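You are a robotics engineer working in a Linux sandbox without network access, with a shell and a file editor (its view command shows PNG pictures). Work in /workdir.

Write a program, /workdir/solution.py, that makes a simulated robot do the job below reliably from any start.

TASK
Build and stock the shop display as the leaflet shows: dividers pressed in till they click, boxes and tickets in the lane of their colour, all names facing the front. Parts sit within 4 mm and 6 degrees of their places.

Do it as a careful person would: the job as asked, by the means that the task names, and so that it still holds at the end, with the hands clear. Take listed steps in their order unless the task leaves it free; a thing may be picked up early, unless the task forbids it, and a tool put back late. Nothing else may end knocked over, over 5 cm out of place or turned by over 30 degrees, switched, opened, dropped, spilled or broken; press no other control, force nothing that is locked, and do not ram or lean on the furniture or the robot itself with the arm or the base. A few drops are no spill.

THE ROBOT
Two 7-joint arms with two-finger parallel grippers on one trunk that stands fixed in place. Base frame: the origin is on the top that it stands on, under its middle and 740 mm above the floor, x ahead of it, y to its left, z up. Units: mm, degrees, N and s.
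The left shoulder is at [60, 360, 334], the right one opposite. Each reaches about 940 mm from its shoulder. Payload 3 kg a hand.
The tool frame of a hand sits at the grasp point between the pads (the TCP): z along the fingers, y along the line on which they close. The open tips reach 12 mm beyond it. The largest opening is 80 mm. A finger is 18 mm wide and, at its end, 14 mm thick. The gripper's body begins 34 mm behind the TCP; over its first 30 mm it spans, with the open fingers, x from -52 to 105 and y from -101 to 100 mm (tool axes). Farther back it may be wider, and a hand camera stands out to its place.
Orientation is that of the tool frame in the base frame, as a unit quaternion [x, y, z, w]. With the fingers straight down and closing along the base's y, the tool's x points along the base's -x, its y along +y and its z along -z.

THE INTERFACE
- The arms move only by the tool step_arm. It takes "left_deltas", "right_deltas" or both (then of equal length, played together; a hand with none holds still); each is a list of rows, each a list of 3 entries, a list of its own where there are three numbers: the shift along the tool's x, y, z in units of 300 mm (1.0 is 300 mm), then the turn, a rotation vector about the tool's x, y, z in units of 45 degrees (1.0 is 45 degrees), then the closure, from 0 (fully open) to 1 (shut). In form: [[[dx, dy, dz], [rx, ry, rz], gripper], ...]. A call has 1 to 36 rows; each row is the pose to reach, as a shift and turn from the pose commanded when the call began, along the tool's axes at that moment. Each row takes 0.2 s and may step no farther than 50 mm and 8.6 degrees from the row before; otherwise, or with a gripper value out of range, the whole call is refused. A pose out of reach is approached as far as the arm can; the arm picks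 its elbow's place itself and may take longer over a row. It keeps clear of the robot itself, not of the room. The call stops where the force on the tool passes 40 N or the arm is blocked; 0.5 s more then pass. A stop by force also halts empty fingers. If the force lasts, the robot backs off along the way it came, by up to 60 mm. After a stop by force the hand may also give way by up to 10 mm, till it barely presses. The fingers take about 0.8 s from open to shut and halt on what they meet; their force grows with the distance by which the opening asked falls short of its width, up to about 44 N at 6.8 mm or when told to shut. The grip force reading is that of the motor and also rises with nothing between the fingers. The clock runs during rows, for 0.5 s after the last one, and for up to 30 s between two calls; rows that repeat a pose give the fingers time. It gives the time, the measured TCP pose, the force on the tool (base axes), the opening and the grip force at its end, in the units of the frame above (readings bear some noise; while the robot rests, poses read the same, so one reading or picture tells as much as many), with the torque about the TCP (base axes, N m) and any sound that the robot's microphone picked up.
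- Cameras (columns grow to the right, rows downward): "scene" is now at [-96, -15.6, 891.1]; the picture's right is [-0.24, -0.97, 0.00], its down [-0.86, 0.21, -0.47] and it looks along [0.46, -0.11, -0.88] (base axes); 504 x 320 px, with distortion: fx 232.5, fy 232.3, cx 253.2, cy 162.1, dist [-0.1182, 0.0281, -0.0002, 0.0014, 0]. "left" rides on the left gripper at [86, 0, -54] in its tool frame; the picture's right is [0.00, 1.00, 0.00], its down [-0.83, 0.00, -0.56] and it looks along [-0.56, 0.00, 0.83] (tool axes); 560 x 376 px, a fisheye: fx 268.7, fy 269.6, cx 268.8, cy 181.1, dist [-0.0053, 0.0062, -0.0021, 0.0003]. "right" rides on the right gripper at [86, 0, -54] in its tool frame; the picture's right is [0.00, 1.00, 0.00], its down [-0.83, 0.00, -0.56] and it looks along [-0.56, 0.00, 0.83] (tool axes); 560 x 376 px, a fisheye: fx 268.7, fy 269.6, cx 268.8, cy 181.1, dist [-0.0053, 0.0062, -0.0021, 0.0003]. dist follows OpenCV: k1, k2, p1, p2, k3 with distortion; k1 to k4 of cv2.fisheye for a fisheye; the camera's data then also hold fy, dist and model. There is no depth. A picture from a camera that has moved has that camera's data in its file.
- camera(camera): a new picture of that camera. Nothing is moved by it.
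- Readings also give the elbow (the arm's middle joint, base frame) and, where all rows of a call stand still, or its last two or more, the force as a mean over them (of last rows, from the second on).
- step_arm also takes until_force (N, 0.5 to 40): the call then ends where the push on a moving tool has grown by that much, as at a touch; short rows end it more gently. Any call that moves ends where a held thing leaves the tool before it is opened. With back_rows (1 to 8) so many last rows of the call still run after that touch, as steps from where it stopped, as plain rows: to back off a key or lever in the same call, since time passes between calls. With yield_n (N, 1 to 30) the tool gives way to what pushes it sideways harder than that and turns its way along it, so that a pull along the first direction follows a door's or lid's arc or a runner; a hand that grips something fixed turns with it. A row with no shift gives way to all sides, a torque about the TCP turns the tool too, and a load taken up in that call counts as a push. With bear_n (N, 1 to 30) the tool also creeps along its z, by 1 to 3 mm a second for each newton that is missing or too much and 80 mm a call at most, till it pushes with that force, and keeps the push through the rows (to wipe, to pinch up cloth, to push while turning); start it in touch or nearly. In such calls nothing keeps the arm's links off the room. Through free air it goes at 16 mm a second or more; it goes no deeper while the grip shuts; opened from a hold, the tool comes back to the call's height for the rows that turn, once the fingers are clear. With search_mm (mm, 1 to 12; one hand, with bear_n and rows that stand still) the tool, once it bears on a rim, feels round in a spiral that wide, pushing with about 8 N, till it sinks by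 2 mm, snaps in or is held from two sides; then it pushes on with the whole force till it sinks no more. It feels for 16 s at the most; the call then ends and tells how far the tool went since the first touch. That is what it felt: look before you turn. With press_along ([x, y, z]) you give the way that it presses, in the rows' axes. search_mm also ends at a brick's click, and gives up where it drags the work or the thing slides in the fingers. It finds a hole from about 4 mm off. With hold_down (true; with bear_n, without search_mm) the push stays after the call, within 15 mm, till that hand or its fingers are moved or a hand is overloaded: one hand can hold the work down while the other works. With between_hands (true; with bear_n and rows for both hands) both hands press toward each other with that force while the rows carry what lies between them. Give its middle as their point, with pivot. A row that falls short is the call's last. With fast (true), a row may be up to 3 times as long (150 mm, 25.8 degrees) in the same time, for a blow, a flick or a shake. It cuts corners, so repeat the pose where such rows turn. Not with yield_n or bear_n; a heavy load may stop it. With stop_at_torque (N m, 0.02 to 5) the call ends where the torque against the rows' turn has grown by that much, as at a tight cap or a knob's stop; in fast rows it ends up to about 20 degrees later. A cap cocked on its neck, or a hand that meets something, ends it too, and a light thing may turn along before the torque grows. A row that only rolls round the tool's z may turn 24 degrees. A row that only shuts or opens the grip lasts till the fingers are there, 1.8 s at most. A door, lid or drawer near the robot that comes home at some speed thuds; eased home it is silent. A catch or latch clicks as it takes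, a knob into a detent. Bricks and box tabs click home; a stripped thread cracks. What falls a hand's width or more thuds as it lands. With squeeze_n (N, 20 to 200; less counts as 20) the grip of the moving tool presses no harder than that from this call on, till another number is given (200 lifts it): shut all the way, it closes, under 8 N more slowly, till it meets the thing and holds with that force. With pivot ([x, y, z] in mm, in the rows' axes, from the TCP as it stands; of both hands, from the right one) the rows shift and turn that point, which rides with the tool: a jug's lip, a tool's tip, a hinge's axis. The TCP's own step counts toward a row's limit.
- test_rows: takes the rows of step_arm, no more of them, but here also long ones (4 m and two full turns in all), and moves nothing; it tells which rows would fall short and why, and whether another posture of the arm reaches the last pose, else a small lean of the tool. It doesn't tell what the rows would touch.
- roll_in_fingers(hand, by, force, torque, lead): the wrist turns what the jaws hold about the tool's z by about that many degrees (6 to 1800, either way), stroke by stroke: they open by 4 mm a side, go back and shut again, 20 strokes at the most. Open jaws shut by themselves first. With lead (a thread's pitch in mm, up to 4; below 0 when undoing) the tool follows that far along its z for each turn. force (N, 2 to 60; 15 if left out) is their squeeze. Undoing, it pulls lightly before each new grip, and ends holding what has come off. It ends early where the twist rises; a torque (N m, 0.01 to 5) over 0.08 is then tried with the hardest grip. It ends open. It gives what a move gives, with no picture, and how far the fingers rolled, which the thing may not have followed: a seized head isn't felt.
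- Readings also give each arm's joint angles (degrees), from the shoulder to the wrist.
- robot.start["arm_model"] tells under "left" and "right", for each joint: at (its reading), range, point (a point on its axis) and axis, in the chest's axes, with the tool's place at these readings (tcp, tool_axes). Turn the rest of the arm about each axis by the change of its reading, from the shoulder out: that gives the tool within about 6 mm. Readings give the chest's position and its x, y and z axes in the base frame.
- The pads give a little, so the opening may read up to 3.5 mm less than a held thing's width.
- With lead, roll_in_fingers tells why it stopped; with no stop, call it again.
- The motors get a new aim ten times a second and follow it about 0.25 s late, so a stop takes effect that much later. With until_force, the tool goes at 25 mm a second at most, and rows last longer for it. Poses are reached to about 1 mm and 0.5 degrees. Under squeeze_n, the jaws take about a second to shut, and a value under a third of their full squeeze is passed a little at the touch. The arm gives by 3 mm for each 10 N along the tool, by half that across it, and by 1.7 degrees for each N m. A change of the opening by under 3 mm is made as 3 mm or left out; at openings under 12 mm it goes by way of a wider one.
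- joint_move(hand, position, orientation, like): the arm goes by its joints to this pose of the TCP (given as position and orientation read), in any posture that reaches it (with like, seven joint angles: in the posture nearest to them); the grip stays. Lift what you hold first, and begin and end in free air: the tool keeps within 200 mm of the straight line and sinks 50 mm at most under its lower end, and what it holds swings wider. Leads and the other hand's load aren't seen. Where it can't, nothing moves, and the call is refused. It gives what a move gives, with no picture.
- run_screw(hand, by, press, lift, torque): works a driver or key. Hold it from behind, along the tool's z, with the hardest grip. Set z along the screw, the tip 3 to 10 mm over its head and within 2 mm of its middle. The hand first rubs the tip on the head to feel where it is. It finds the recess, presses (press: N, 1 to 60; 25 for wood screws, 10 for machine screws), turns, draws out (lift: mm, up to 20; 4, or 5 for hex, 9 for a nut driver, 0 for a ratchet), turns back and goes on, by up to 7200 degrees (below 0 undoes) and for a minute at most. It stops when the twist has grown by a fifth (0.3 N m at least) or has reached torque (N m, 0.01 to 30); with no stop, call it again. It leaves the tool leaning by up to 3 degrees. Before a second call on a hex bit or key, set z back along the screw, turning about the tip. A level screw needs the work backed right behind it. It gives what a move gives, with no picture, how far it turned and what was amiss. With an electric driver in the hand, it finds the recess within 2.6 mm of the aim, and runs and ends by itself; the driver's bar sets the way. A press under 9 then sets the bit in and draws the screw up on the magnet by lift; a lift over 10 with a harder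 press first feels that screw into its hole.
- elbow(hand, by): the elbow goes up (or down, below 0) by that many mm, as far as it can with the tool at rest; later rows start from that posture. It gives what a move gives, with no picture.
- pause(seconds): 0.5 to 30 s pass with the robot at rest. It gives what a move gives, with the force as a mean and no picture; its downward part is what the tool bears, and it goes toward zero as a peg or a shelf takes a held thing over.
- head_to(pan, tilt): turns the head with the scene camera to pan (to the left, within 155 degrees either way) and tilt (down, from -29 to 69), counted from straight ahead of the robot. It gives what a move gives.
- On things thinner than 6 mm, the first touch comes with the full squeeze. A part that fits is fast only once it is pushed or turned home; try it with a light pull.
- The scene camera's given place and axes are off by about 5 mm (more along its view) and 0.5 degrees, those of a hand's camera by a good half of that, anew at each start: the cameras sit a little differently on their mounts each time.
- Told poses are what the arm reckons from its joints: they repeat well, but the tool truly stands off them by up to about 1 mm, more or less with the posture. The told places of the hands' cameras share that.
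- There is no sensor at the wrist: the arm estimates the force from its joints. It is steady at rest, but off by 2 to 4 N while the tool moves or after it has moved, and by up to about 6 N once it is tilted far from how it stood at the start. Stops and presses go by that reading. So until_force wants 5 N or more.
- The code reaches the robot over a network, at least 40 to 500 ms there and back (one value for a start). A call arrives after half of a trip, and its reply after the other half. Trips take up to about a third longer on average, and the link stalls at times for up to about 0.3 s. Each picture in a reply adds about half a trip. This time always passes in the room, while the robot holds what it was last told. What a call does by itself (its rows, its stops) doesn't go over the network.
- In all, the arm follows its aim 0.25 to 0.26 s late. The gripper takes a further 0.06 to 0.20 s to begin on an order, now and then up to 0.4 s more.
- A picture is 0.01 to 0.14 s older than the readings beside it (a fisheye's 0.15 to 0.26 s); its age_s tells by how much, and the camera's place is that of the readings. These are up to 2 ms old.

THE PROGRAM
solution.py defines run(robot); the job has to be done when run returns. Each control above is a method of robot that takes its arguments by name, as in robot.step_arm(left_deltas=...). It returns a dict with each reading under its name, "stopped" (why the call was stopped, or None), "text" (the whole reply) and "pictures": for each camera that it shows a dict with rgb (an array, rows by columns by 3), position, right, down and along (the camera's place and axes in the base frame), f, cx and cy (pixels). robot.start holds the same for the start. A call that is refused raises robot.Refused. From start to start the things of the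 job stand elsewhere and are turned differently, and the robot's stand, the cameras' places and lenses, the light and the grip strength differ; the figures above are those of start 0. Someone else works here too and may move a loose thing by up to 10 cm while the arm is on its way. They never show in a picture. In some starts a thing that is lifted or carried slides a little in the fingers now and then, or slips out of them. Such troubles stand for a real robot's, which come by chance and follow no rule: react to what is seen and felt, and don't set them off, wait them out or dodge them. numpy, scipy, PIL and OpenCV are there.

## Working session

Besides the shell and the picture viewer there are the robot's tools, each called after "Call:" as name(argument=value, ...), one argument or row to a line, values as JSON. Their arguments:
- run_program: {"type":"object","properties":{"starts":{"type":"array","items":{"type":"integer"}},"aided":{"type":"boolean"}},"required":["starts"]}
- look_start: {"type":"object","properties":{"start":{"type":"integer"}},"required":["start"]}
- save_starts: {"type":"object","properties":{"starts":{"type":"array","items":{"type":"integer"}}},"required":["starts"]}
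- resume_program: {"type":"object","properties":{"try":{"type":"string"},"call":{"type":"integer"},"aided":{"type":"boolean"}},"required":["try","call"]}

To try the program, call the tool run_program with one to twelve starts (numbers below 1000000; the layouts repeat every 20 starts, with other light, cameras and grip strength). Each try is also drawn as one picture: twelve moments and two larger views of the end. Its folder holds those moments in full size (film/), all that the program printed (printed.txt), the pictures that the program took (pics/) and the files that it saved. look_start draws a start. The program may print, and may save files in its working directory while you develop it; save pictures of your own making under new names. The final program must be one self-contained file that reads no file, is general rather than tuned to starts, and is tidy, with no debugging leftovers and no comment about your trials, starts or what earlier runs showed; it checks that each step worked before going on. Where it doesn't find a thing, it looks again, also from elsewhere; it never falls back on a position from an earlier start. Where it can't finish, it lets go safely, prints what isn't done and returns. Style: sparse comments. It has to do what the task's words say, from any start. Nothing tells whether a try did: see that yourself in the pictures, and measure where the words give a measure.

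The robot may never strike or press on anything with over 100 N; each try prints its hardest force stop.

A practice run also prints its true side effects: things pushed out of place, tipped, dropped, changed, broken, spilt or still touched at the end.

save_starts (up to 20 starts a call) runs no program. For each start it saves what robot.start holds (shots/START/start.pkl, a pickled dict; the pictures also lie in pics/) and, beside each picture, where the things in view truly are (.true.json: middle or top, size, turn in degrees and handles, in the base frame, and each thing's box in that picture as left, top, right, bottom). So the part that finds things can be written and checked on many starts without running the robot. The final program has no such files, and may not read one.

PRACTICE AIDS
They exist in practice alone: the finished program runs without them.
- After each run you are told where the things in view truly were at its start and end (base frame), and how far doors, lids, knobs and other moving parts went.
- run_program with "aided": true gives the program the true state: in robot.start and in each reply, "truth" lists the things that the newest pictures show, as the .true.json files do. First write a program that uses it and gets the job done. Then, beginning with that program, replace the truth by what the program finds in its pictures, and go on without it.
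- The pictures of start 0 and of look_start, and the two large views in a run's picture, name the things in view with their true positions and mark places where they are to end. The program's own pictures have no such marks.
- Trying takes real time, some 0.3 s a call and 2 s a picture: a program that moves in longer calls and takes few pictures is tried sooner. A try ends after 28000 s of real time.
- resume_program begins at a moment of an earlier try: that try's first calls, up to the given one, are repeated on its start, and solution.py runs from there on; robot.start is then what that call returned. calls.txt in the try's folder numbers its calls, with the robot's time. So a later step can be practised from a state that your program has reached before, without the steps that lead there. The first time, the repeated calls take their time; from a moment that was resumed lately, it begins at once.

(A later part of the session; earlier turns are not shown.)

```bash
cd /workdir && cat src/a_geometry.py src/c_arm.py
```

```text
"""Builds and stocks the shop display: dividers, rail, boxes, back panel, tickets."""
from functools import lru_cache
from itertools import islice

import cv2
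import numpy as np
from scipy.ndimage import gaussian_filter1d
from scipy.spatial.transform import Rotation

X, Y, Z = np.eye(3)
DOWN = np.diag([-1.0, 1.0, -1.0])


class Trouble(Exception):
    """A step did not work; the caller looks again and retries."""


# ---------------------------------------------------------------- geometry

def rot(v):
    return cv2.Rodrigues(np.radians(np.asarray(v, float)))[0]


def rotvec(R):
    return Rotation.from_matrix(R[:3, :3]).as_rotvec(degrees=True)


def pose(t=(0, 0, 0), R=np.eye(3)):
    T = np.eye(4)
    T[:3, :3], T[:3, 3] = R, t
    return T


def inv(T):
    return pose(-T[:3, :3].T @ T[:3, 3], T[:3, :3].T)


def carry(T, points):
    return np.asarray(points, float) @ T[:3, :3].T + T[:3, 3]


def shifted(T, d):
    return pose(T[:3, 3] + d, T[:3, :3])


def at_height(T, z):
    return shifted(T, Z * (z - T[2, 3]))


def twist(v, about=np.zeros(3)):
    """Shift by v[:3] and turn by v[3:] about a point."""
    R = rot(v[3:])
    return pose(about + v[:3] - R @ about, R)


def unit(v):
    return v / (np.linalg.norm(v, axis=-1, keepdims=True) + 1e-9)


def angle(a, b):
    return np.degrees(np.arccos(np.clip(unit(a) @ unit(b), -1, 1)))


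def heading(T):
    return np.degrees(np.arctan2(-T[0, 1], T[1, 1]))


def grid(*axes):
    return np.stack(np.meshgrid(*axes, indexing='ij'), -1).reshape(-1, len(axes))


def spread(lo, hi, step):
    return np.linspace(lo, hi, max(2, int(np.ceil((hi - lo) / step)) + 1))


class Prism:
    """A convex, anticlockwise (x, z) outline drawn out along y."""

    def __init__(self, outline, y0, y1):
        y0, y1 = sorted((y0, y1))
        p = np.array(outline, float)
        n = len(p)
        self.corners = np.array([(x, y, z) for y in (y0, y1) for x, z in p])
        side = np.roll(p, -1, 0) - p
        self.normals = np.r_[unit(np.c_[side[:, 1], np.zeros(n), -side[:, 0]]), [-Y, Y]]
        self.offsets = np.r_[(self.normals[:n] * self.corners[:n]).sum(1), -y0, y1]
        self.edges = [e for i in range(n) for e in (
            (i, (i + 1) % n, i, n), (n + i, n + (i + 1) % n, i, n + 1), (i, n + i, i, (i - 1) % n))]


def block(x0, x1, y0, y1, z0, z1):
    (x0, x1), (z0, z1) = sorted((x0, x1)), sorted((z0, z1))
    return Prism([(x0, z0), (x1, z0), (x1, z1), (x0, z1)], y0, y1)


class Shape:
    """A union of prisms, with sample points on its edges."""

    def __init__(self, prisms, step=None):
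        self.prisms = prisms
        corners = np.concatenate([p.corners for p in prisms])
        self.lo, self.hi = corners.min(0), corners.max(0)
        self.middle, self.radius = (self.lo + self.hi) / 2, np.linalg.norm(self.hi - self.lo) / 2
        self.corners = grid(*zip(self.lo, self.hi))
        if step:
            self.sample_edges(step)

    def distance(self, points):
        return np.min([(points @ p.normals.T - p.offsets).max(-1) for p in self.prisms], 0)

    def sample_edges(self, step):
        rows = []
        for p in self.prisms:
            for a, b, f, g in p.edges:
                a, b = p.corners[a], p.corners[b]
                n = max(2, int(np.linalg.norm(b - a) / step))
                rows += [(a + (b - a) * (k + 0.5) / n, unit(b - a), p.normals[f], p.normals[g])
                         for k in range(n)]
        at, along, f, g = np.array(rows).transpose(1, 0, 2)
        t = (np.arange(24) + 0.5) * np.pi / 12
        ring = np.cos(t)[:, None, None] * f + np.sin(t)[:, None, None] * np.cross(along, f)
        buried = (self.distance(at + 0.2 * ring) < 0).sum(0)
        keep = (buried != 12) & (buried < 24)
        self.at, self.along, self.faces = at[keep], along[keep], np.stack([f, g])[:, keep]
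        self.convex = buried[keep] < 12

    def hides(self, eye, points):
        d = points - eye
        near = 1 - 0.4 / np.linalg.norm(d, axis=1)
        hidden = np.zeros(len(points), bool)
        if not (np.linalg.norm(np.cross(unit(d), self.middle - eye), axis=1) < self.radius).any():
            return hidden
        for p in self.prisms:
            rate = d @ p.normals.T + 1e-9
            t = (p.offsets - 0.05 - p.normals @ eye) / rate
            enter = np.where(rate < 0, t, -np.inf).max(1)
            leave = np.where(rate > 0, t, np.inf).min(1)
            hidden |= (enter < leave) & (enter < near) & (leave > 0)
        return hidden


# The kit. A part's x runs to its back, y to the left, z up from its foot.
LANES = {'teal': 54.0, 'orange': 0.0, 'purple': -54.0}
SLOTS = (81.0, 27.0, -27.0, -81.0)
BOARD = 9.0


def notched(height):
    cuts = [-91] + [y + s * 2.5 for y in sorted(SLOTS) for s in (-1, 1)] + [91]
    return [block(-2, 2, -91, 91, 14.3, height)] + [
        block(-2, 2, a, b, 0, 14.3) for a, b in zip(cuts[::2], cuts[1::2])]


BASE = Shape(
    [block(-62, 62, -96, 96, 0, 9)]
    + [b for y in LANES.values() for b in (
        block(-39.2, -6.2, y - 23.6, y + 23.6, 9, 21), block(-6.2, 39.2, y - 24.5, y + 24.5, 9, 44.4),
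        block(-6.2, 1.6, y - 21.6, y + 21.6, 44.4, 50))]
    + [block(-39.2, 39.2, s * 84.6, s * 91, 9, 21) for s in (1, -1)]
    + [block(s * 53, s * 58, y - 2.8, y + 2.8, 9, 17) for s in (1, -1) for y in SLOTS], 4)
DIVIDER = Shape(
    [Prism([(-39.5, 0), (39.5, 0), (39.5, 60), (34.6, 66), (-35.8, 41.8), (-39.5, 35.5)], -2, 2),
     block(-44.5, -39.5, -2, 2, 0, 14), block(39.5, 44.5, -2, 2, 0, 14),
     block(-52, -44.5, -2, 2, 0, 25.2), block(44.5, 52, -2, 2, 0, 38.5)], 2)
RAIL = Shape(notched(34) + [b for y in LANES.values() for b in (
    block(-9, -6, y - 23.5, y + 23.5, 0, 14), block(-6, -2, y - 23.5, y + 23.5, 0, 3))], 2.5)
FRAMED_RAIL = Shape(RAIL.prisms + [block(x, x + 3, -95, 95, 0, 4) for x in (-13, 3)]
                    + [block(-10, 3, y, y + 3, 0, 4) for y in (-95, 92)], 2.5)
PANEL = Shape(notched(152), 3)
BOX = Shape([block(-12.75, 12.75, -22.75, 22.75, 0, 71.8)], 2)
TICKET = Shape([block(-1.5, 1.5, -20, 20, 0, 38)], 1.5)
SHAPES = {
    'base': BASE, 'divider': DIVIDER, 'rail': RAIL, 'panel': PANEL, 'box': BOX, 'ticket': TICKET,
    'divider holder': Shape([block(a * 22, a * 38, b * 3, b * 7.4, 0, 14) for a in (1, -1) for b in (1, -1)], 2),
    'ticket holder': Shape([block(a * 2.4, a * 6.5, -18.6, 18.6, 0, 11.7) for a in (1, -1)], 1.5),
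    'panel holder': Shape([block(a * 3, a * 8, b * 46, b * 64, 0, 14) for a in (1, -1) for b in (1, -1)], 2),
    # The shop's furniture, seen from the base.
    'furniture': Shape([Prism([(155, -9), (400, -9), (400, 265), (355, 265)], 40, 600),
                        block(235, 400, -640, -60, -9, 160), block(-400, 600, -700, -640, -9, 900)], 20),
    'column': Shape([Prism(106 * np.c_[np.cos(np.arange(16) * np.pi / 8), np.sin(np.arange(16) * np.pi / 8)],
                           0, 480)], 40),
    'unseen': Shape([block(-150, 150, 140, 440, 0, 75), block(-150, 150, -440, -140, 0, 70),
                     block(85, 130, -440, -165, 0, 155)], 20),
    'pole': Shape([block(-60, 65, -60, 60, 0, 900)], 20)}

# The hand, in the tool's frame.
BODY = [(-19, 19, 101, -64, -34), (-25, 25, 101, -100, -64), (-52, -19, 25, -82, -42), (74, 105, 16, -86, -47),
        (25, 74, 8, -98, -68), (-45, 45, 45, -220, -100)]
MOUNT = pose((86.2, 0, -54.5), np.array([[0, -0.8269, -0.5624], [1, 0, 0], [0, -0.5624, 0.8269]]))


def fingers(opening, grow=0.0):
    return [block(-x - grow, x + grow, s * (opening / 2 + y0 - grow), s * (opening / 2 + y1 + grow),
                  z0 - grow, z1 + grow)
            for s in (1, -1) for x, y0, y1, z0, z1 in (
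                (9, 0, 14, -6, 12), (10, 6, 21, -14, -6), (10.5, 8, 27, -34, -14))]


@lru_cache(None)
def hand(opening):
    body = [block(x0 - 3, x1 + 3, -y - 3, y + 3, z0, z1 + 3) for x0, x1, y, z0, z1 in BODY]
    return Shape(body + fingers(opening), 6)


def hand_turn(yaw, tilt=0.0):
    """Fingers down, turned by yaw; a positive tilt lifts the camera's side."""
    return rot(Z * yaw) @ rot(Y * tilt) @ DOWN


def aimed(target, yaw, down, distance):
    """The tool pose whose camera looks at the target."""
    R = hand_turn(yaw, down - 55.8)
    return pose(np.asarray(target) - R @ (distance * MOUNT[:3, 2] + MOUNT[:3, 3]), R)



# ---------------------------------------------------------------- arms

class Arm:
    def __init__(self, robot, name):
        self.robot, self.name = robot, name
        self.side = 1 if name == 'left' else -1
        self.shoulder = np.array([60.0, 360 * self.side, 334])
        self.home = pose((330, 600, 330) if name == 'left' else (420, -400, 330), DOWN)
        self.limit = -215 if name == 'left' else -360
        self.mount_error, self.wood, self.base = np.eye(4), None, None
        self.load, self.hold, self.width, self.origin = None, None, 0, None
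        self.heard = ''
        self.read(robot.start)
        self.aim = self.tool
        self.asked = min(self.opening, 80.0)

    def read(self, reply):
        name = self.name
        self.tool = pose(reply[name + '_position'], Rotation.from_quat(reply[name + '_orientation']).as_matrix())
        self.force = np.array(reply[name + '_contact_force'])
        self.opening = reply[name + '_grip_width']
        self.heard += ' '.join(line for line in reply['text'].split('\n') if line.startswith('heard'))

    def split(self, T):
        """The tool's lean, its turn, and the turn's distance from the middle of the wrist's range."""
        axis = np.cross(-Z, T[:3, 2])
        lean = unit(axis) * np.degrees(np.arctan2(np.linalg.norm(axis), -T[2, 2]))
        reach = T[:3, 3] - 207 * T[:3, 2] - self.shoulder
        middle = np.degrees(np.arctan2(reach[1], reach[0])) - 45 * self.side
        off = (heading(rot(-lean) @ T[:3, :3]) - middle + 180) % 360 - 180
        return lean, middle + off, off

    def stretch(self, T):
        flange = T[:3, 3] - 207 * T[:3, 2] - self.shoulder
        out = unit(flange * (1, 1, 0))
        return np.linalg.norm(flange - 88 * unit(out - (out @ T[:3, 2]) * T[:3, 2]))

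    def reaches(self, T):
        return (220 < self.stretch(T) < 705 and T[2, 2] < -0.25 and abs(self.split(T)[2]) < 150
                and T[1, 3] * self.side > self.limit)

    def strain(self, T):
        return max(0, abs(self.split(T)[2]) - 110) / 20 + self.stretch(T) / 400

    def outward(self, T):
        """The pose, moved away from the shoulder if the elbow cannot fold that far."""
        for _ in range(30):
            if self.stretch(T) > 220:
                break
            T = shifted(T, 6 * unit((T[:3, 3] - self.shoulder) * (1, 1, 0)))
        return T

    def line(self, A, B, step=35.0, turn=7.5):
        (lean0, yaw0, _), (lean1, yaw1, _) = self.split(A), self.split(B)
        d = B[:3, 3] - A[:3, 3]
        n = int(np.ceil(max(1, np.linalg.norm(d) / step,
                            np.hypot(np.linalg.norm(lean1 - lean0), yaw1 - yaw0) / turn)))
        return [pose(A[:3, 3] + d * t, rot(lean0 + (lean1 - lean0) * t) @ hand_turn(yaw0 + (yaw1 - yaw0) * t))
                for t in np.arange(1, n + 1) / n]

    def through(self, goals, step=35.0, turn=7.5):
        return [T for A, B in zip([self.aim] + list(goals), goals) for T in self.line(A, B, step, turn)]

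    def rows(self, path):
        back, rows, turn = inv(self.aim), [], np.zeros(3)
        for D in (back @ T for T in path):
            v = rotvec(D)
            turn = min(v, v - 360 * unit(v), key=lambda w: np.linalg.norm(w - turn))
            rows.append([list(D[:3, 3] / 300), list(turn / 45), float(1 - self.asked / 80)])
        return {self.name + '_deltas': rows}

    def manages(self, goals):
        """Asks the robot whether the arm gets through these poses."""
        path = self.through(goals, 200, 45)
        try:
            return 'short' not in self.robot.test_rows(**self.rows(path))['text']
        except self.robot.Refused:
            return False

    def play(self, path, touching=False, **options):
        """Runs through the poses; True if the guard on the force ended the move."""
        while path:
            back = inv(self.aim)
            n = next((k for k, T in enumerate(path[:36]) if np.linalg.norm(rotvec(back @ T)) > 165), 36)
            part, path = path[:n], path[n:]
            reply = self.robot.step_arm(**self.rows(part), **options)
            self.read(reply)
            start, self.aim = self.aim, part[-1]
            miss = self.tool[:3, 3] - self.aim[:3, 3]
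            skew = rotvec(self.tool @ inv(self.aim))
            if reply['stopped']:
                self.aim = self.tool
                if 'as much as was asked' in reply['stopped']:
                    return True
                raise Trouble(reply['stopped'].split(';')[0])
            if touching:
                continue
            if np.linalg.norm(miss) > 5 or np.linalg.norm(skew) > 3:
                self.aim = self.tool
                raise Trouble(f'the {self.name} arm fell short')
            # Rows count from the commanded pose, which is only known through the readings.
            gain = min(1.0, 0.4 + np.linalg.norm(self.aim[:3, 3] - start[:3, 3]) / 300)
            self.aim = pose(self.aim[:3, 3] + gain * miss, rot(0.3 * skew) @ self.aim[:3, :3])
        return False

    def move(self, *goals, step=35.0, **options):
        return self.play(self.through([T for goal in goals for T in (goal, goal)], step), **options)

    def grip(self, opening, **options):
        self.asked = opening
        self.play([self.aim] * 2, touching=True, **options)

    def holds(self):
        return self.opening > max(self.width - 4, 1.5)

    def look(self):
        return View(self.robot.camera(camera=self.name)['pictures'][self.name], self)
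```

```bash
cd /workdir && cat src/d_plan.py
```

```text
# ---------------------------------------------------------------- planning

class Grip:
    """A way to hold a part: the tool's pose in the part's frame, and the width between the pads."""

    def __init__(self, point, closing, approach, width, cost, drop=0.0):
        self.pose = pose(point, np.c_[np.cross(closing, approach), closing, approach])
        self.width, self.cost, self.drop = width, cost, drop


def grips(axis, width, points, tilts, cost=0.0, lead=0.0):
    """Grips that close along an axis, best first. A lead toward the camera brings a long part's end into view."""
    return [Grip(point + lead * np.cross(flip * axis, -Z), flip * axis, rot(axis * tilt) @ -Z, width,
                 cost + 0.5 * i + 0.3 * j)
            for i, point in enumerate(points) for j, tilt in enumerate(tilts) for flip in (1, -1)]


def body_room(shape, grip):
    body = Shape(hand(0).prisms[:len(BODY)])
    return body.distance(carry(inv(grip.pose), shape.at)).min()


# A grip that costs this much only serves to move a part to where it can be taken better.
ROUGH = 6
TILTS = (0, 15, -15, 30, -30, 45, -45, 60, -60)
GRIPS = {
    'divider': grips(Y, 4, [(24, 0, 53)], (30, 20, 40, 10, 50, 0, -15, -30)),
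    'rail': (grips(X, 4, [(0, 0, 36.5)], TILTS[:5], lead=9) + grips(X, 4, [(0, 0, 33)], TILTS[:7], 2)
             + grips(X, 4, [(0, 54, 33), (0, -54, 33)], TILTS[:7], ROUGH)),
    'panel': grips(X, 4, [(0, 0, 145)], TILTS[:5], lead=10),
    'box': grips(X, 26, [(0, 0, 63)], TILTS) + grips(Y, 46, [(0, 0, 63)], TILTS, 1.5),
    'ticket': grips(Y, 40, [(0, 0, 34)], TILTS + (52, -52), ROUGH)}
# In its pocket a ticket leaves room for the fingertips only at its top: it drops the last bit.
GRIPS['ticket'] += [Grip((-1.5, 0, 32) + 12 * rot(Y * tilt) @ Z, flip * Y, rot(Y * tilt) @ -Z, 40,
                         1 - flip - tilt / 30, 7.5) for tilt in (-14, -20, -30) for flip in (1, -1)]
GRIPS = {kind: [g for g in some if body_room(SHAPES[kind], g) > 0] for kind, some in GRIPS.items()}
HOVER = {'divider': 50, 'rail': 45, 'panel': 75, 'box': 55, 'ticket': 36}


class Move:
    """One carry: who takes the thing, how, and where to."""

    def __init__(self, arm, thing, grip, opening, start, target, final, cost=0.0):
        self.arm, self.thing, self.grip, self.opening = arm, thing, grip, opening
        self.start, self.target, self.final, self.cost = start, target, final, cost


class Bench:
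    """What is known about the table."""

    def __init__(self, arms):
        self.base, self.things, self.holders, self.unseen = None, [], [], []
        self.fixed = [Thing('pole', np.eye(4))] + [
            Thing('column', pose(arm.shoulder * (1, 1, 0), rot(X * 90))) for arm in arms]
        self.cells = grid(np.arange(-160, 161, 4.0), np.arange(-440, 441, 4.0), [0])
        self.bare = np.zeros(len(self.cells))

    def others(self, *things):
        return [t for t in [self.base] + self.things if t not in things]

    def note_bare(self, view):
        uv = view.project(carry(self.base.pose, self.cells))
        self.bare = np.maximum(self.bare, sample(view.likeness('wood') * view.open, uv))

    def note_holder(self, thing):
        """A thin part that stands on the board stands in a holder."""
        kind = thing.kind + ' holder'
        if kind in SHAPES and thing.upright and thing.pose[2, 3] < BOARD + 4:
            self.holders = [h for h in self.holders if np.linalg.norm((h.pose - thing.pose)[:3, 3]) > 25]
            self.holders.append(Thing(kind, pose(at_height(thing.pose, BOARD)[:3, 3], self.base.pose[:3, :3])))

    def room(self, shape, T, without=()):
        """The distance from a shape at T to everything else, up to 25 mm."""
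        points, back = carry(T, shape.at), inv(T)
        room = min(25, points[:, 2].min() - BOARD + 1)
        for thing in self.fixed + self.unseen + self.holders + self.others(*without):
            if thing.shape.distance(carry(inv(thing.pose) @ T, shape.middle)) > shape.radius + 25:
                continue
            for body, at in ((thing.shape, carry(inv(thing.pose), points)),
                             (shape, carry(back @ thing.pose, thing.shape.at))):
                near = at[((at > body.lo - 25) & (at < body.hi + 25)).all(1)]
                if len(near):
                    room = min(room, body.distance(near).min())
        return room

    def shaft_room(self, shape, T, thing, heights):
        """The room for a shape that comes straight down to T."""
        room = 25
        for z in heights:
            room = min(room, self.room(shape, shifted(T, Z * z), [thing]))
            if room < 0:
                break
        return room

    def hand_room(self, thing, T, grip, opening):
        return self.shaft_room(hand(opening), T @ grip.pose, thing, (0, 45, 90))

    def route(self, arm, goal):
        """Up, across at the lowest safe height, and down."""
        lowest = max(arm.aim[2, 3], goal[2, 3])
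        ends = min(self.carry_room(arm, T) for T in (arm.aim, goal)) - 1.5
        for margin, height in grid([12, 4, -3], np.arange(lowest, max(lowest, 340) + 1, 15)):
            start = at_height(arm.aim, height)
            across = [arm.outward(T) for T in [start] + arm.line(start, at_height(goal, height), 25)]
            legs = arm.line(arm.aim, across[0], 25) + arm.line(across[-1], goal, 25)
            if (all(self.carry_room(arm, T) > margin for T in across)
                    and all(self.carry_room(arm, T) > min(margin, ends) for T in legs)):
                return across[:1] + across + across[-1:] + [goal, goal]
        return None

    def carry_room(self, arm, T):
        room = self.room(hand(round(arm.opening / 4) * 4 + 4), T, [arm.load])
        if arm.load:
            room = min(room, self.room(arm.load.shape, T @ inv(arm.hold), [arm.load]))
        return room

    def vantage(self, arm, target, yaw, down, distance):
        """A pose from which the hand's camera sees the target, as near to the wished one as can be."""
        changes = grid([0, 20, -20, 45, -45, 90, -90], [0, 10, -10, 20, -20], [0, 40, 80, -30])
        for turn, dip, back in sorted(changes, key=lambda c: np.abs(c) @ (1, 1.5, 0.5)):
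            T = aimed(target, yaw + turn, down + dip, distance + back)
            if arm.reaches(T) and arm.stretch(T) > 228 and self.room(hand(80), T) > 15:
                return T
        return None

    def spots(self, thing):
        """Poses in which the thing could be set down for another grip, nearest first."""
        if thing.kind in ('ticket', 'divider'):
            poses = [h.pose @ pose(R=rot(Z * yaw)) for h in self.holders for yaw in (0, 180)
                     if h.kind == thing.kind + ' holder'
                     and all(np.linalg.norm((t.pose - h.pose)[:3, 3]) > 15 for t in self.others(thing))]
        else:
            poses = []
            taken = self.cells[self.bare < 0.5]
            for x, y, yaw in grid(np.arange(-100, 101, 25), np.arange(-330, 331, 30), np.arange(0, 360, 30)):
                T = pose((x, y, 0), rot(Z * yaw))
                reach = thing.shape.hi[:2] + 12
                if not (np.abs(carry(inv(T), taken)[:, :2]) < reach).all(1).any():
                    poses.append(self.base.pose @ T)
        return sorted(poses, key=lambda T: np.linalg.norm(T[:3, 3] - thing.middle))


class Planner:
    def __init__(self, bench, arms):
        self.bench, self.arms = bench, arms

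    def takes(self, arm, thing, T, grip):
        """The room and the opening with which the arm can take the thing at T, if it can."""
        tool = T @ grip.pose
        if abs(tool[2, 1]) < 0.25 and arm.reaches(tool) and arm.reaches(arm.outward(shifted(tool, Z * 50))):
            room, opening = max((min(self.bench.hand_room(thing, T, grip, grip.width + 2 * gap), gap - 2),
                                 grip.width + 2 * gap) for gap in (10, 5))
            if room > 1.5:
                return room, opening
        return None

    def leaves(self, arm, thing, T, grip):
        """The room for the hand that lets go of the thing at T, if there is any."""
        if arm.reaches(T @ grip.pose) and arm.reaches(shifted(T @ grip.pose, Z * HOVER[thing.kind])):
            room = self.bench.hand_room(thing, T, grip, grip.width + 10)
            if room > 0.8:
                return room
        return None

    def direct(self, thing, T, goal, final=True):
        """The moves that carry the thing from T to the goal, best first."""
        moves = []
        for arm in self.arms:
            for grip in (g for g in GRIPS[thing.kind] if g.cost < ROUGH):
                target = shifted(goal, Z * grip.drop)
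                taking = arm.reaches(target @ grip.pose) and self.takes(arm, thing, T, grip)
                room = taking and self.leaves(arm, thing, target, grip)
                if room:
                    cost = (grip.cost - 0.4 * min(room, 5) - 0.5 * taking[0]
                            + arm.strain(T @ grip.pose) + arm.strain(goal @ grip.pose))
                    moves.append(Move(arm, thing, grip, taking[1], T, target, final, cost))
        return sorted(moves, key=lambda move: move.cost)

    def chains(self, thing, T, goal, stops):
        """Series of moves from T to the goal that set the thing down so many times for a new grip."""
        if not stops:
            yield from ([move] for move in self.direct(thing, T, goal)[:6])
            return
        starts = [(arm, grip, self.takes(arm, thing, T, grip)) for grip in GRIPS[thing.kind] for arm in self.arms]
        starts = sorted((s for s in starts if s[2]), key=lambda s: s[1].cost + s[0].strain(T @ s[1].pose))
        spots = (spot for spot in self.bench.spots(thing)
                 if starts and self.bench.shaft_room(thing.shape, spot, thing, range(21, 160, 30)) > 6)
        for spot in islice(spots, 60):
            firsts = (Move(arm, thing, grip, taking[1], T, spot, False, grip.cost - 0.5 * taking[0])
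                      for arm, grip, taking in starts if (self.leaves(arm, thing, spot, grip) or 0) > 3)
            firsts = list(islice(firsts, 3))
            for rest in islice(self.chains(thing, spot, goal, stops - 1), 2 if firsts else 0):
                yield from ([first] + rest for first in firsts)

    def by_sliding(self, thing, goal, stops):
        """Slides of the panel along its holder that make room for the thing's move, best first."""
        moves = []
        for panel in [t for t in self.bench.things if t.kind == 'panel' and not t.placed and t is not thing]:
            start = panel.pose
            holder = next((h.pose for h in self.bench.holders if h.kind == 'panel holder'), start)
            for shift in (0, 50, -50, 75, -75, 100, -100, 115, 130):
                target = shifted(start, holder[:3, 1] * (shift - (start - holder)[:3, 3] @ holder[:3, 1]))
                if np.linalg.norm(target - start) < 20 or self.bench.room(PANEL, shifted(target, Z * 20), [panel]) < 3:
                    continue
                panel.pose = target
                after = next(self.chains(thing, thing.pose, goal, stops), None)
                panel.pose = start
                for move in self.direct(panel, start, target, False)[:2] if after else []:
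                    move.cost = sum(m.cost for m in after) + abs(shift) / 200
                    moves.append(move)
        return sorted(moves, key=lambda move: move.cost)
```

```bash
cd /workdir && cat src/e_job.py
```

```text
# ---------------------------------------------------------------- the job

KIT = ([('panel', 'panel', 1)] + [('box', c, 2) for c in LANES] + [('ticket', c, 1) for c in LANES]
       + [('divider', 'divider', 4), ('rail', 'rail', 1)])
STEPS = ([('divider', 'divider', (0, y, 9)) for y in SLOTS] + [('rail', 'rail', (-42, 0, 9))]
         + [('box', c, (x, y, z)) for x, z in ((-23, 21), (20.3, 44.5)) for c, y in reversed(LANES.items())]
         + [('panel', 'panel', (42, 0, 9))]
         + [('ticket', c, (-45.7, LANES[c], 13)) for c in ('orange', 'teal', 'purple')])
# Where to look for the kit, from the base: target, heading, pitch and distance of the camera.
SURVEY = {'left': [((20, 240), -130, 55, 290), ((20, 260), -200, 60, 280), ((10, 300), 0, 80, 260),
                   ((10, 190), 20, 70, 260)],
          'right': [((-40, -200), 0, 85, 290), ((0, -320), 0, 75, 300), ((60, -270), 120, 65, 330),
                    ((70, -200), 0, 90, 290)]}
# Parts are aimed toward a chamfer or wall to slide on; a divider lands front first, so its catch takes the push.
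BIAS = {'rail': pose(0.7 * X), 'panel': pose(-0.7 * X), 'ticket': pose(1.3 * X, rot(-4 * Y)), 'box': np.eye(4),
        'divider': pose(R=rot(-0.9 * Y))}
SIDEWAYS = [(0, 0), (0, 0.9), (0, -0.9), (0, 1.8), (0, -1.8), (1, 0.4), (1, -0.4), (-1, 0.4), (-1, -0.4),
            (0, 2.7), (0, -2.7), (1, 1.3), (1, -1.3), (-1, 1.3), (-1, -1.3)]
NUDGES = {'rail': SIDEWAYS, 'panel': SIDEWAYS, 'divider': SIDEWAYS[:9],
          'box': [(0, 0), (0, 1.8), (0, -1.8), (0, 0), (0, 3.5), (0, -3.5)],
          'ticket': [(0, 0), (0.8, 0), (-0.8, 0), (0, 1.5), (0, -1.5), (1.6, 0), (-1.6, 0)]}
SQUEEZE = {'box': 20, 'ticket': 20}


class Job:
    def __init__(self, robot):
        self.robot = robot
        self.left, self.right = self.arms = [Arm(robot, 'left'), Arm(robot, 'right')]
        self.bench = Bench(self.arms)
        self.planner = Planner(self.bench, self.arms)
        self.active = None

    # Getting about

    def park(self, arm):
        if np.linalg.norm((arm.aim - arm.home)[:3, 3]) > 10:
            self.travel(arm, arm.home)

    def engage(self, arm):
        """One arm works at a time; the other waits out of the way."""
        if self.active not in (None, arm):
            self.park(self.active)
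        self.active = arm

    def travel(self, arm, goal):
        self.engage(arm)
        route = self.bench.route(arm, goal)
        if not route:
            raise Trouble(f'no free way for the {arm.name} hand')
        arm.play(arm.through(route))

    def look(self, arm):
        view = arm.look()
        if arm.wood is not None:
            self.bench.note_bare(view)
        return view

    def tour(self, arm, wishes, unseen=()):
        """Takes the wished views that the arm can get to, keeping out of space that is still unseen."""
        bench, views = self.bench, []
        bench.unseen = list(unseen)
        self.engage(arm)
        for wish in wishes:
            goal = bench.vantage(arm, *wish)
            route = bench.route(arm, goal) if goal is not None else None
            if route and arm.manages([route[0], *route[-4::3]]):
                arm.play(arm.through(route))
                views.append(self.look(arm))
        bench.unseen = []
        return views

    # Finding things

    def find_base(self):
        for arm in self.arms:
            arm.move(at_height(arm.aim, 340), arm.home)
        for pan, tilt in ((None, None), (0, 62), (25, 55), (-25, 55)):
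            if pan is not None:
                self.robot.head_to(pan=pan, tilt=tilt)
            T = spot_base(View(self.robot.camera(camera='scene')['pictures']['scene']))
            if T is not None:
                self.bench.base = Thing('base', T)
                self.bench.fixed.append(Thing('furniture', T))
                self.right.home = pose((420, T[1, 3] - 450, 350), DOWN)
                return
        raise Trouble('the base is not in sight')

    def calibrate(self, arm, unseen):
        """Finds the base and the error of the camera's mount together, from three sides."""
        bench = self.bench
        for turn in (0, 20, -20):
            target = bench.base.pose[:3, 3] + 25 * Z
            views = self.tour(arm, [(target, turn - arm.side * yaw, down, 200)
                                    for yaw, down in ((0, 85), (90, 55), (180, 65))], unseen)
            arm.mount_error = np.eye(4)
            base = fit(bench.base, views[:1], [], [9, 9, 0.01, 0.01, 0.01, 4], 3)
            for searches in (2, 0):
                base = fit(base, views, [], [3, 3, 0.5, 0.1, 0.1, 0.7], searches, arm)
            note('calibrate', arm.name, base.pose[:3, 3], base.quality, arm.mount_error[:3, 3])
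            if len(views) == 3 and base.quality > 0.6:
                arm.base = bench.base.pose = bench.fixed[-1].pose = base.pose
                ring = carry(base.pose, grid(np.arange(-90, 91, 10), [-125, -115, 115, 125], [0]))
                arm.wood = np.median(np.concatenate(
                    [sample(v.hue, v.project(ring[v.shows(ring, [base])])) for v in views]), 0)[:2]
                for view in views:
                    bench.note_bare(view)
                return views
        raise Trouble('the base cannot be made out')

    def take_stock(self, views, lo, hi, kinds=GRIPS):
        """Checks the known parts against the views, and looks between lo and hi for those that are missing."""
        bench = self.bench
        for thing in [t for t in bench.things if not t.placed]:
            if ((thing.middle > lo) & (thing.middle < hi))[:2].all() and self.is_gone(thing, views):
                note('gone', str(thing))
                bench.things.remove(thing)
        for kind, colour, count in KIT:
            missing = count - sum((t.kind, t.colour) == (kind, colour) for t in bench.things)
            if missing and kind in kinds:
                found = detect(kind, colour, views, bench.others(), bench.fixed, lo, hi, missing)
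                if len(found) < missing or kind == 'rail' and found[0].quality < 0.72:
                    found += detect(kind, colour, views, bench.others() + found * (kind != 'rail'), bench.fixed,
                                    lo, hi, missing, True)
                bench.things += sorted(found, key=lambda t: -t.quality)[:missing]
        for thing in bench.things:
            if thing.kind in PATCHES and not thing.placed and thing.plain < 0.25:
                thing.plain = read_print(thing, views, bench.others(thing))
        note('stock', [(str(t), t.middle.round(), round(heading(t.pose)), round(t.quality, 2), round(t.plain, 2)) for t in bench.things if not t.placed and ((t.middle > lo) & (t.middle < hi))[:2].all()])

    def is_gone(self, thing, views):
        seen = fit(thing, views, self.bench.others(thing), looseness(thing) / 2)
        return seen.seen > 30 and seen.quality < 0.3

    def survey(self, arm, views, unseen, kinds):
        centre = self.bench.base.pose
        wishes = [(carry(centre, (*at, 20)), *how) for at, *how in SURVEY[arm.name]]
        views = views + self.tour(arm, wishes, unseen)
        corners = carry(centre, grid([-170, 210], [-110 * arm.side, 470 * arm.side], [0]))
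        self.take_stock(views, corners.min(0), corners.max(0), kinds)

    def nearer_arm(self, point):
        return self.left if point[1] > self.bench.base.middle[1] + 90 else self.right

    def study(self, thing):
        """Close views of a thing's two faces."""
        return self.tour(self.nearer_arm(thing.middle), [(thing.middle, heading(thing.pose) + turn, down, 170)
                                                         for turn, down in ((15, 55), (165, 55), (-60, 70))])

    def find_front(self, thing):
        views, others = self.study(thing), self.bench.others(thing)
        seen = settle(thing, views, others)
        if seen.quality > 0.4:
            if thing.kind in PATCHES:
                seen.plain = read_print(seen, views, others)
            note('front', str(thing), thing.plain, seen.plain, rotvec(seen.pose @ inv(thing.pose)), truth(seen))
            thing.pose, thing.shape = seen.pose, seen.shape
        thing.plain = 1.0

    def look_around(self, point, distance=240):
        """Takes stock near a point, from three sides."""
        arm = self.nearer_arm(point)
        target = np.r_[point[:2], 30]
        middle = arm.split(pose(target, DOWN))
        views = self.tour(arm, [(target, middle[1] - middle[2] + turn, down, distance)
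                                for turn, down in ((-110, 65), (0, 75), (110, 65))])
        if views:
            self.take_stock(views, target - 170, target + 170)
        return views

    def get_ready(self):
        self.find_base()
        unseen = [Thing('unseen', self.bench.base.pose)]
        for arm, kinds in ((self.left, ('box', 'ticket')), (self.right, GRIPS)):
            views = self.calibrate(arm, unseen)
            self.survey(arm, views[:1], unseen, kinds)
        for thing in self.bench.things:
            self.bench.note_holder(thing)

    def loose(self, kind, colour):
        for attempt in range(5):
            found = [t for t in self.bench.things if (t.kind, t.colour) == (kind, colour) and not t.placed]
            for thing in found:
                if thing.plain < 0.25:
                    self.find_front(thing)
            if found:
                return found
            side = 1 if kind in ('box', 'ticket') else -1
            self.look_around(carry(self.bench.base.pose, [(-50, 230 * side, 0), (60, 250 * side, 0), (60, 0, 0),
                                                          (0, -220 * side, 0), (-60, 0, 0)][attempt]), 220)
        raise Trouble('it is nowhere to be seen')

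    # Handling

    def workable(self, move):
        self.engage(move.arm)
        tools = [T @ move.grip.pose for T in (move.start, move.target)]
        high = [move.arm.outward(shifted(T, Z * 60)) for T in tools]
        near = move.arm.outward(at_height(high[0], max(high[0][2, 3], move.arm.aim[2, 3])))
        return move.arm.manages([near, high[0], tools[0], high[0], high[1], tools[1]])

    def plans(self, things, goal):
        """Ways to bring one of the things to the goal, the simplest first."""
        for stops in range(3 if things[0].kind == 'ticket' else 2):
            for thing in things:
                yield from islice(self.planner.chains(thing, thing.pose, goal, stops), 40)
            if things[0].kind in ('rail', 'divider'):
                yield from ([move] for move in self.planner.by_sliding(things[0], goal, stops))

    def next_move(self, things, goal):
        verdicts = {}
        things = sorted(things, key=lambda t: (not t.upright, np.linalg.norm(t.middle - goal[:3, 3])))
        for plan in self.plans(things, goal):
            for move in reversed(plan):
                if move not in verdicts:
                    verdicts[move] = self.workable(move)
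                if not verdicts[move]:
                    break
            else:
                return plan[0]
        raise Trouble('no hand can get at it')

    def pick(self, move):
        arm, thing, grip, bench = move.arm, move.thing, move.grip, self.bench
        self.engage(arm)
        arm.asked = move.opening
        for _ in range(3):
            tool = thing.pose @ grip.pose
            top = carry(thing.pose, thing.shape.corners)[:, 2].max()
            self.travel(arm, arm.outward(at_height(tool, max(top, tool[2, 3]) + 38)))
            view = self.look(arm)
            seen = fit(thing, [view], bench.others(thing), looseness(thing) / 2)
            note('pick', str(thing), arm.name, grip.pose[:3, 3], rotvec(tool @ inv(pose(R=DOWN))).round(), 'moved', seen.middle - thing.middle, rotvec(seen.pose @ inv(thing.pose)), round(seen.quality, 2), round(seen.seen), truth(seen))
            if seen.quality < 0.4:
                bench.things.remove(thing)
                raise Trouble(f'the {thing} is not where it was')
            shift = np.linalg.norm(seen.middle - thing.middle)
            thing.pose = seen.pose
            if shift < 4:
                break
        for other in bench.others(thing, bench.base):
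            if not other.placed and other.distance(thing.middle) < 150 and self.is_gone(other, [view]):
                bench.things.remove(other)
                raise Trouble(f'the {other} is not where it was')
        if thing.kind == 'ticket':
            bench.note_holder(thing)
        tool = thing.pose @ grip.pose
        arm.move(at_height(tool, max(top + 20, tool[2, 3] + 10)))
        if arm.move(tool, until_force=9):
            raise Trouble(f'the fingers met something beside the {thing}')
        arm.grip(0, squeeze_n=SQUEEZE.get(thing.kind, 200))
        if not -3.5 < arm.opening - grip.width < 2 or arm.opening < 1.5:
            arm.grip(move.opening)
            raise Trouble(f'the fingers missed the {thing}')
        hold = inv(thing.pose) @ arm.tool
        if thing.upright:
            hold[:3, :3] = grip.pose[:3, :3] @ rot(Y * rotvec(inv(grip.pose) @ hold)[1])
        hold[:3, 3] -= hold[:3, 1] * (hold[:3, 3] @ hold[:3, 1])
        thing.shape = SHAPES[thing.kind]
        arm.load, arm.hold, arm.origin, arm.width = thing, hold, thing.pose, grip.width

    def check_hold(self, arm, view):
        """Measures again how the load sits in the fingers."""
        if not arm.holds():
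            raise Trouble(f'the {arm.load} slipped out')
        load, others = arm.load, self.bench.others(arm.load)
        held = load.at(arm.tool @ inv(arm.hold))
        sliding = twists_about(arm.hold[:3, 3], arm.hold[:3, :3], [1.5, 0.3, 2, 0.3, 2, 0.3])
        seen = fit(held, [view], others, sliding)
        if seen.quality < 0.6:
            slips = [twist(np.r_[0, 0, sink, 0, turn, 0]) for sink in (0, 7) for turn in range(-24, 25, 8)]
            seen = max([seen] + [fit(held.at(arm.tool @ slip @ inv(arm.hold)), [view], others, sliding)
                                 for slip in slips], key=lambda t: t.quality * (t.seen + 20) ** 0.25)
        note('hold', str(load), (inv(held.pose) @ seen.pose)[:3, 3], rotvec(inv(held.pose) @ seen.pose), round(seen.quality, 2), round(seen.seen), truth(seen), truth(held))
        pixels = np.linalg.norm(view.project(carry(seen.pose, load.shape.at))
                                - view.project(carry(held.pose, load.shape.at)), axis=1).mean()
        note('pixels', pixels)
        if seen.quality > 0.4 and (pixels > 3 or load.kind in ('rail', 'panel')):
            arm.hold = inv(seen.pose) @ arm.tool
        load.pose = arm.tool @ inv(arm.hold)

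    def sight(self, arm, view, target):
        """The target, corrected by where this view shows the base."""
        bench = self.bench
        base = fit(bench.base.at(arm.base), [view], bench.things, [0.7, 0.7, 0.5, 0.1, 0.1, 0.2], 0)
        note('base', base.pose[:3, 3] - arm.base[:3, 3], rotvec(base.pose), round(base.quality, 2), round(base.seen))
        return base.pose @ inv(bench.base.pose) @ target

    def put(self, arm, target, final):
        kind = arm.load.kind
        arm.move(shifted(arm.aim, Z * 22), step=10)
        self.travel(arm, shifted(target @ arm.hold, Z * HOVER[kind]))
        for nudge in NUDGES[kind]:
            view = self.look(arm)
            self.check_hold(arm, view)
            seat = self.sight(arm, view, target) @ BIAS[kind] if final else target
            if self.lower(arm, seat @ pose((*nudge, 0)), final):
                break
            arm.move(shifted(arm.aim, Z * (target[2, 3] + HOVER[kind] - (arm.aim @ inv(arm.hold))[2, 3])), step=12)
        else:
            raise Trouble(f'the {arm.load} does not go in')
        clicked = not final or kind != 'divider' or self.press(arm, 22)
        self.let_go(arm)
        if not clicked:
            self.press_divider(arm, seat)

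    def lower(self, arm, seat, final):
        """Feels the load down; True if it gets to its seat."""
        kind, tool = arm.load.kind, seat @ arm.hold
        hanging = kind == 'ticket' and final
        if hanging:
            ahead = shifted(tool, -4 * seat[:3, 0])
            arm.move(shifted(ahead, Z * HOVER[kind]))
            arm.move(shifted(ahead, Z * 9), until_force=8)
        arm.move(shifted(tool, Z * (9 if hanging else HOVER[kind])), touching=hanging)
        for _ in range(4):
            before = arm.tool[2, 3]
            touched = arm.move(shifted(tool, -Z * (0 if hanging else 3)), until_force=7, touching=True)
            short = arm.tool[2, 3] - tool[2, 3]
            note('lower', kind, touched, round(short, 1), arm.force, arm.heard)
            if short < (4 if kind == 'divider' else 2.5):
                return True
            if before - arm.tool[2, 3] < 3:
                break
        return False

    def press(self, arm, force):
        """Pushes down harder and harder until something clicks."""
        for _ in range(14):
            if 'snap' in arm.heard or 'click' in arm.heard or arm.force[2] > force:
                break
            arm.move(shifted(arm.aim, -Z * (2 if arm.force[2] < 26 else 1)), touching=True)
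            note('press', arm.tool[2, 3], arm.force, arm.heard)
        return 'snap' in arm.heard or 'click' in arm.heard

    def press_divider(self, arm, seat):
        """Presses on the middle of the divider's top edge with the shut fingertips."""
        R = arm.aim[:3, :3]
        tip = max((R @ (x, 0, 12) for x in (-9, 9)), key=lambda p: p @ seat[:3, :3] @ (0.34, 0, -1))
        arm.grip(0)
        for x in (0, -8, 8):
            tool = pose(carry(seat, (x, 0, 55 + 0.34 * x)) - tip, R)
            arm.move(shifted(tool, 25 * Z))
            arm.move(shifted(tool, -3 * Z), until_force=7)
            clicked = self.press(arm, 34)
            arm.move(arm.outward(shifted(tool, 45 * Z)), step=15)
            if clicked:
                return
        raise Trouble('the divider does not click')

    def let_go(self, arm):
        if arm.force[2] > 4:
            arm.move(shifted(arm.aim, Z * min(arm.force[2] / 3.3 - 0.5, 8)), touching=True)
        arm.load.pose = arm.tool @ inv(arm.hold)
        arm.grip(max(arm.width + 10, 14))
        arm.load = None
        arm.move(shifted(arm.aim, Z * 25), arm.outward(shifted(arm.aim, Z * 55)), step=15)

    def slide(self, arm, target):
        tool = shifted(arm.aim, (target - arm.load.pose)[:3, 3] * (1, 1, 0))
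        arm.move(shifted(arm.aim, Z), touching=True)
        blocked = arm.move(shifted(tool, Z), until_force=15, touching=True)
        arm.move(shifted(arm.aim, -Z), touching=True)
        self.let_go(arm)
        if blocked:
            raise Trouble('the panel does not slide')

    def confirm(self, thing, goal, views):
        """Checks that a part sits at its goal; before saying no, it looks more closely."""
        for closely in (False, True):
            views = views + self.study(thing) if closely else views
            expected = thing.at(goal)
            seen = fit(expected, views, self.bench.others(thing), looseness(expected) / 2, 1 + closely)
            off, skew = seen.middle - expected.middle, rotvec(seen.pose @ inv(goal))
            note('confirm', str(thing), off, skew, round(seen.quality, 2), round(seen.seen), truth(seen), truth(thing.at(goal)))
            if seen.quality > 0.35 and np.linalg.norm(off) < 3 and np.linalg.norm(skew) < 5:
                thing.pose = goal
                return
        thing.placed = False
        thing.pose = seen.pose
        if seen.quality < 0.35:
            self.bench.things.remove(thing)
        raise Trouble(f'the {thing} does not sit right')

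    def install(self, kind, colour, place):
        troubles = 0
        for _ in range(12):
            goal = self.bench.base.pose @ pose(place)
            spots = []
            try:
                move = self.next_move(self.loose(kind, colour), goal)
                arm, thing = move.arm, move.thing
                spots = [thing.middle]
                self.pick(move)
                arm.heard = ''
                if thing.kind != kind:
                    self.slide(arm, move.target)
                    continue
                self.put(arm, move.target, move.final)
                if move.final:
                    spots = [thing.middle]
                    self.confirm(thing, goal, [self.look(arm)])
                    thing.placed = True
                    return
            except Trouble as trouble:
                troubles += 1
                note('TROUBLE', trouble)
                spots += self.empty_hand()
                if troubles > TROUBLES:
                    raise
                print(f'{trouble}; trying again')
                for spot in spots[-1:]:
                    self.look_around(spot)
        raise Trouble('it takes too many moves')

    def empty_hand(self):
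        """Puts back what is still held and lifts the hand; tells where a load was lost, if one was."""
        arm, lost = self.active, []
        if arm.load and arm.holds():
            try:
                self.put(arm, arm.origin, False)
            except Trouble:
                if arm.load and arm.holds():
                    arm.move(at_height(arm.aim, 25), until_force=7, touching=True)
                    self.let_go(arm)
        if arm.load:
            lost = [arm.tool[:3, 3]]
            self.bench.things.remove(arm.load)
            arm.load = None
        arm.move(arm.outward(shifted(arm.aim, Z * 50)), step=15, touching=True)
        return lost


TROUBLES = 2


def run(robot):
    job = Job(robot)
    steps = list(STEPS)
    try:
        job.get_ready()
        while steps:
            job.install(*steps[0])
            steps.pop(0)
    except Trouble as trouble:
        print(f'Stopped: {trouble}.')
        print('Not done:', ', '.join(str(Thing(kind, None, colour)) for kind, colour, _ in steps))
        return
    for arm in job.arms:
        job.park(arm)
    print('The display is built and stocked.')
```

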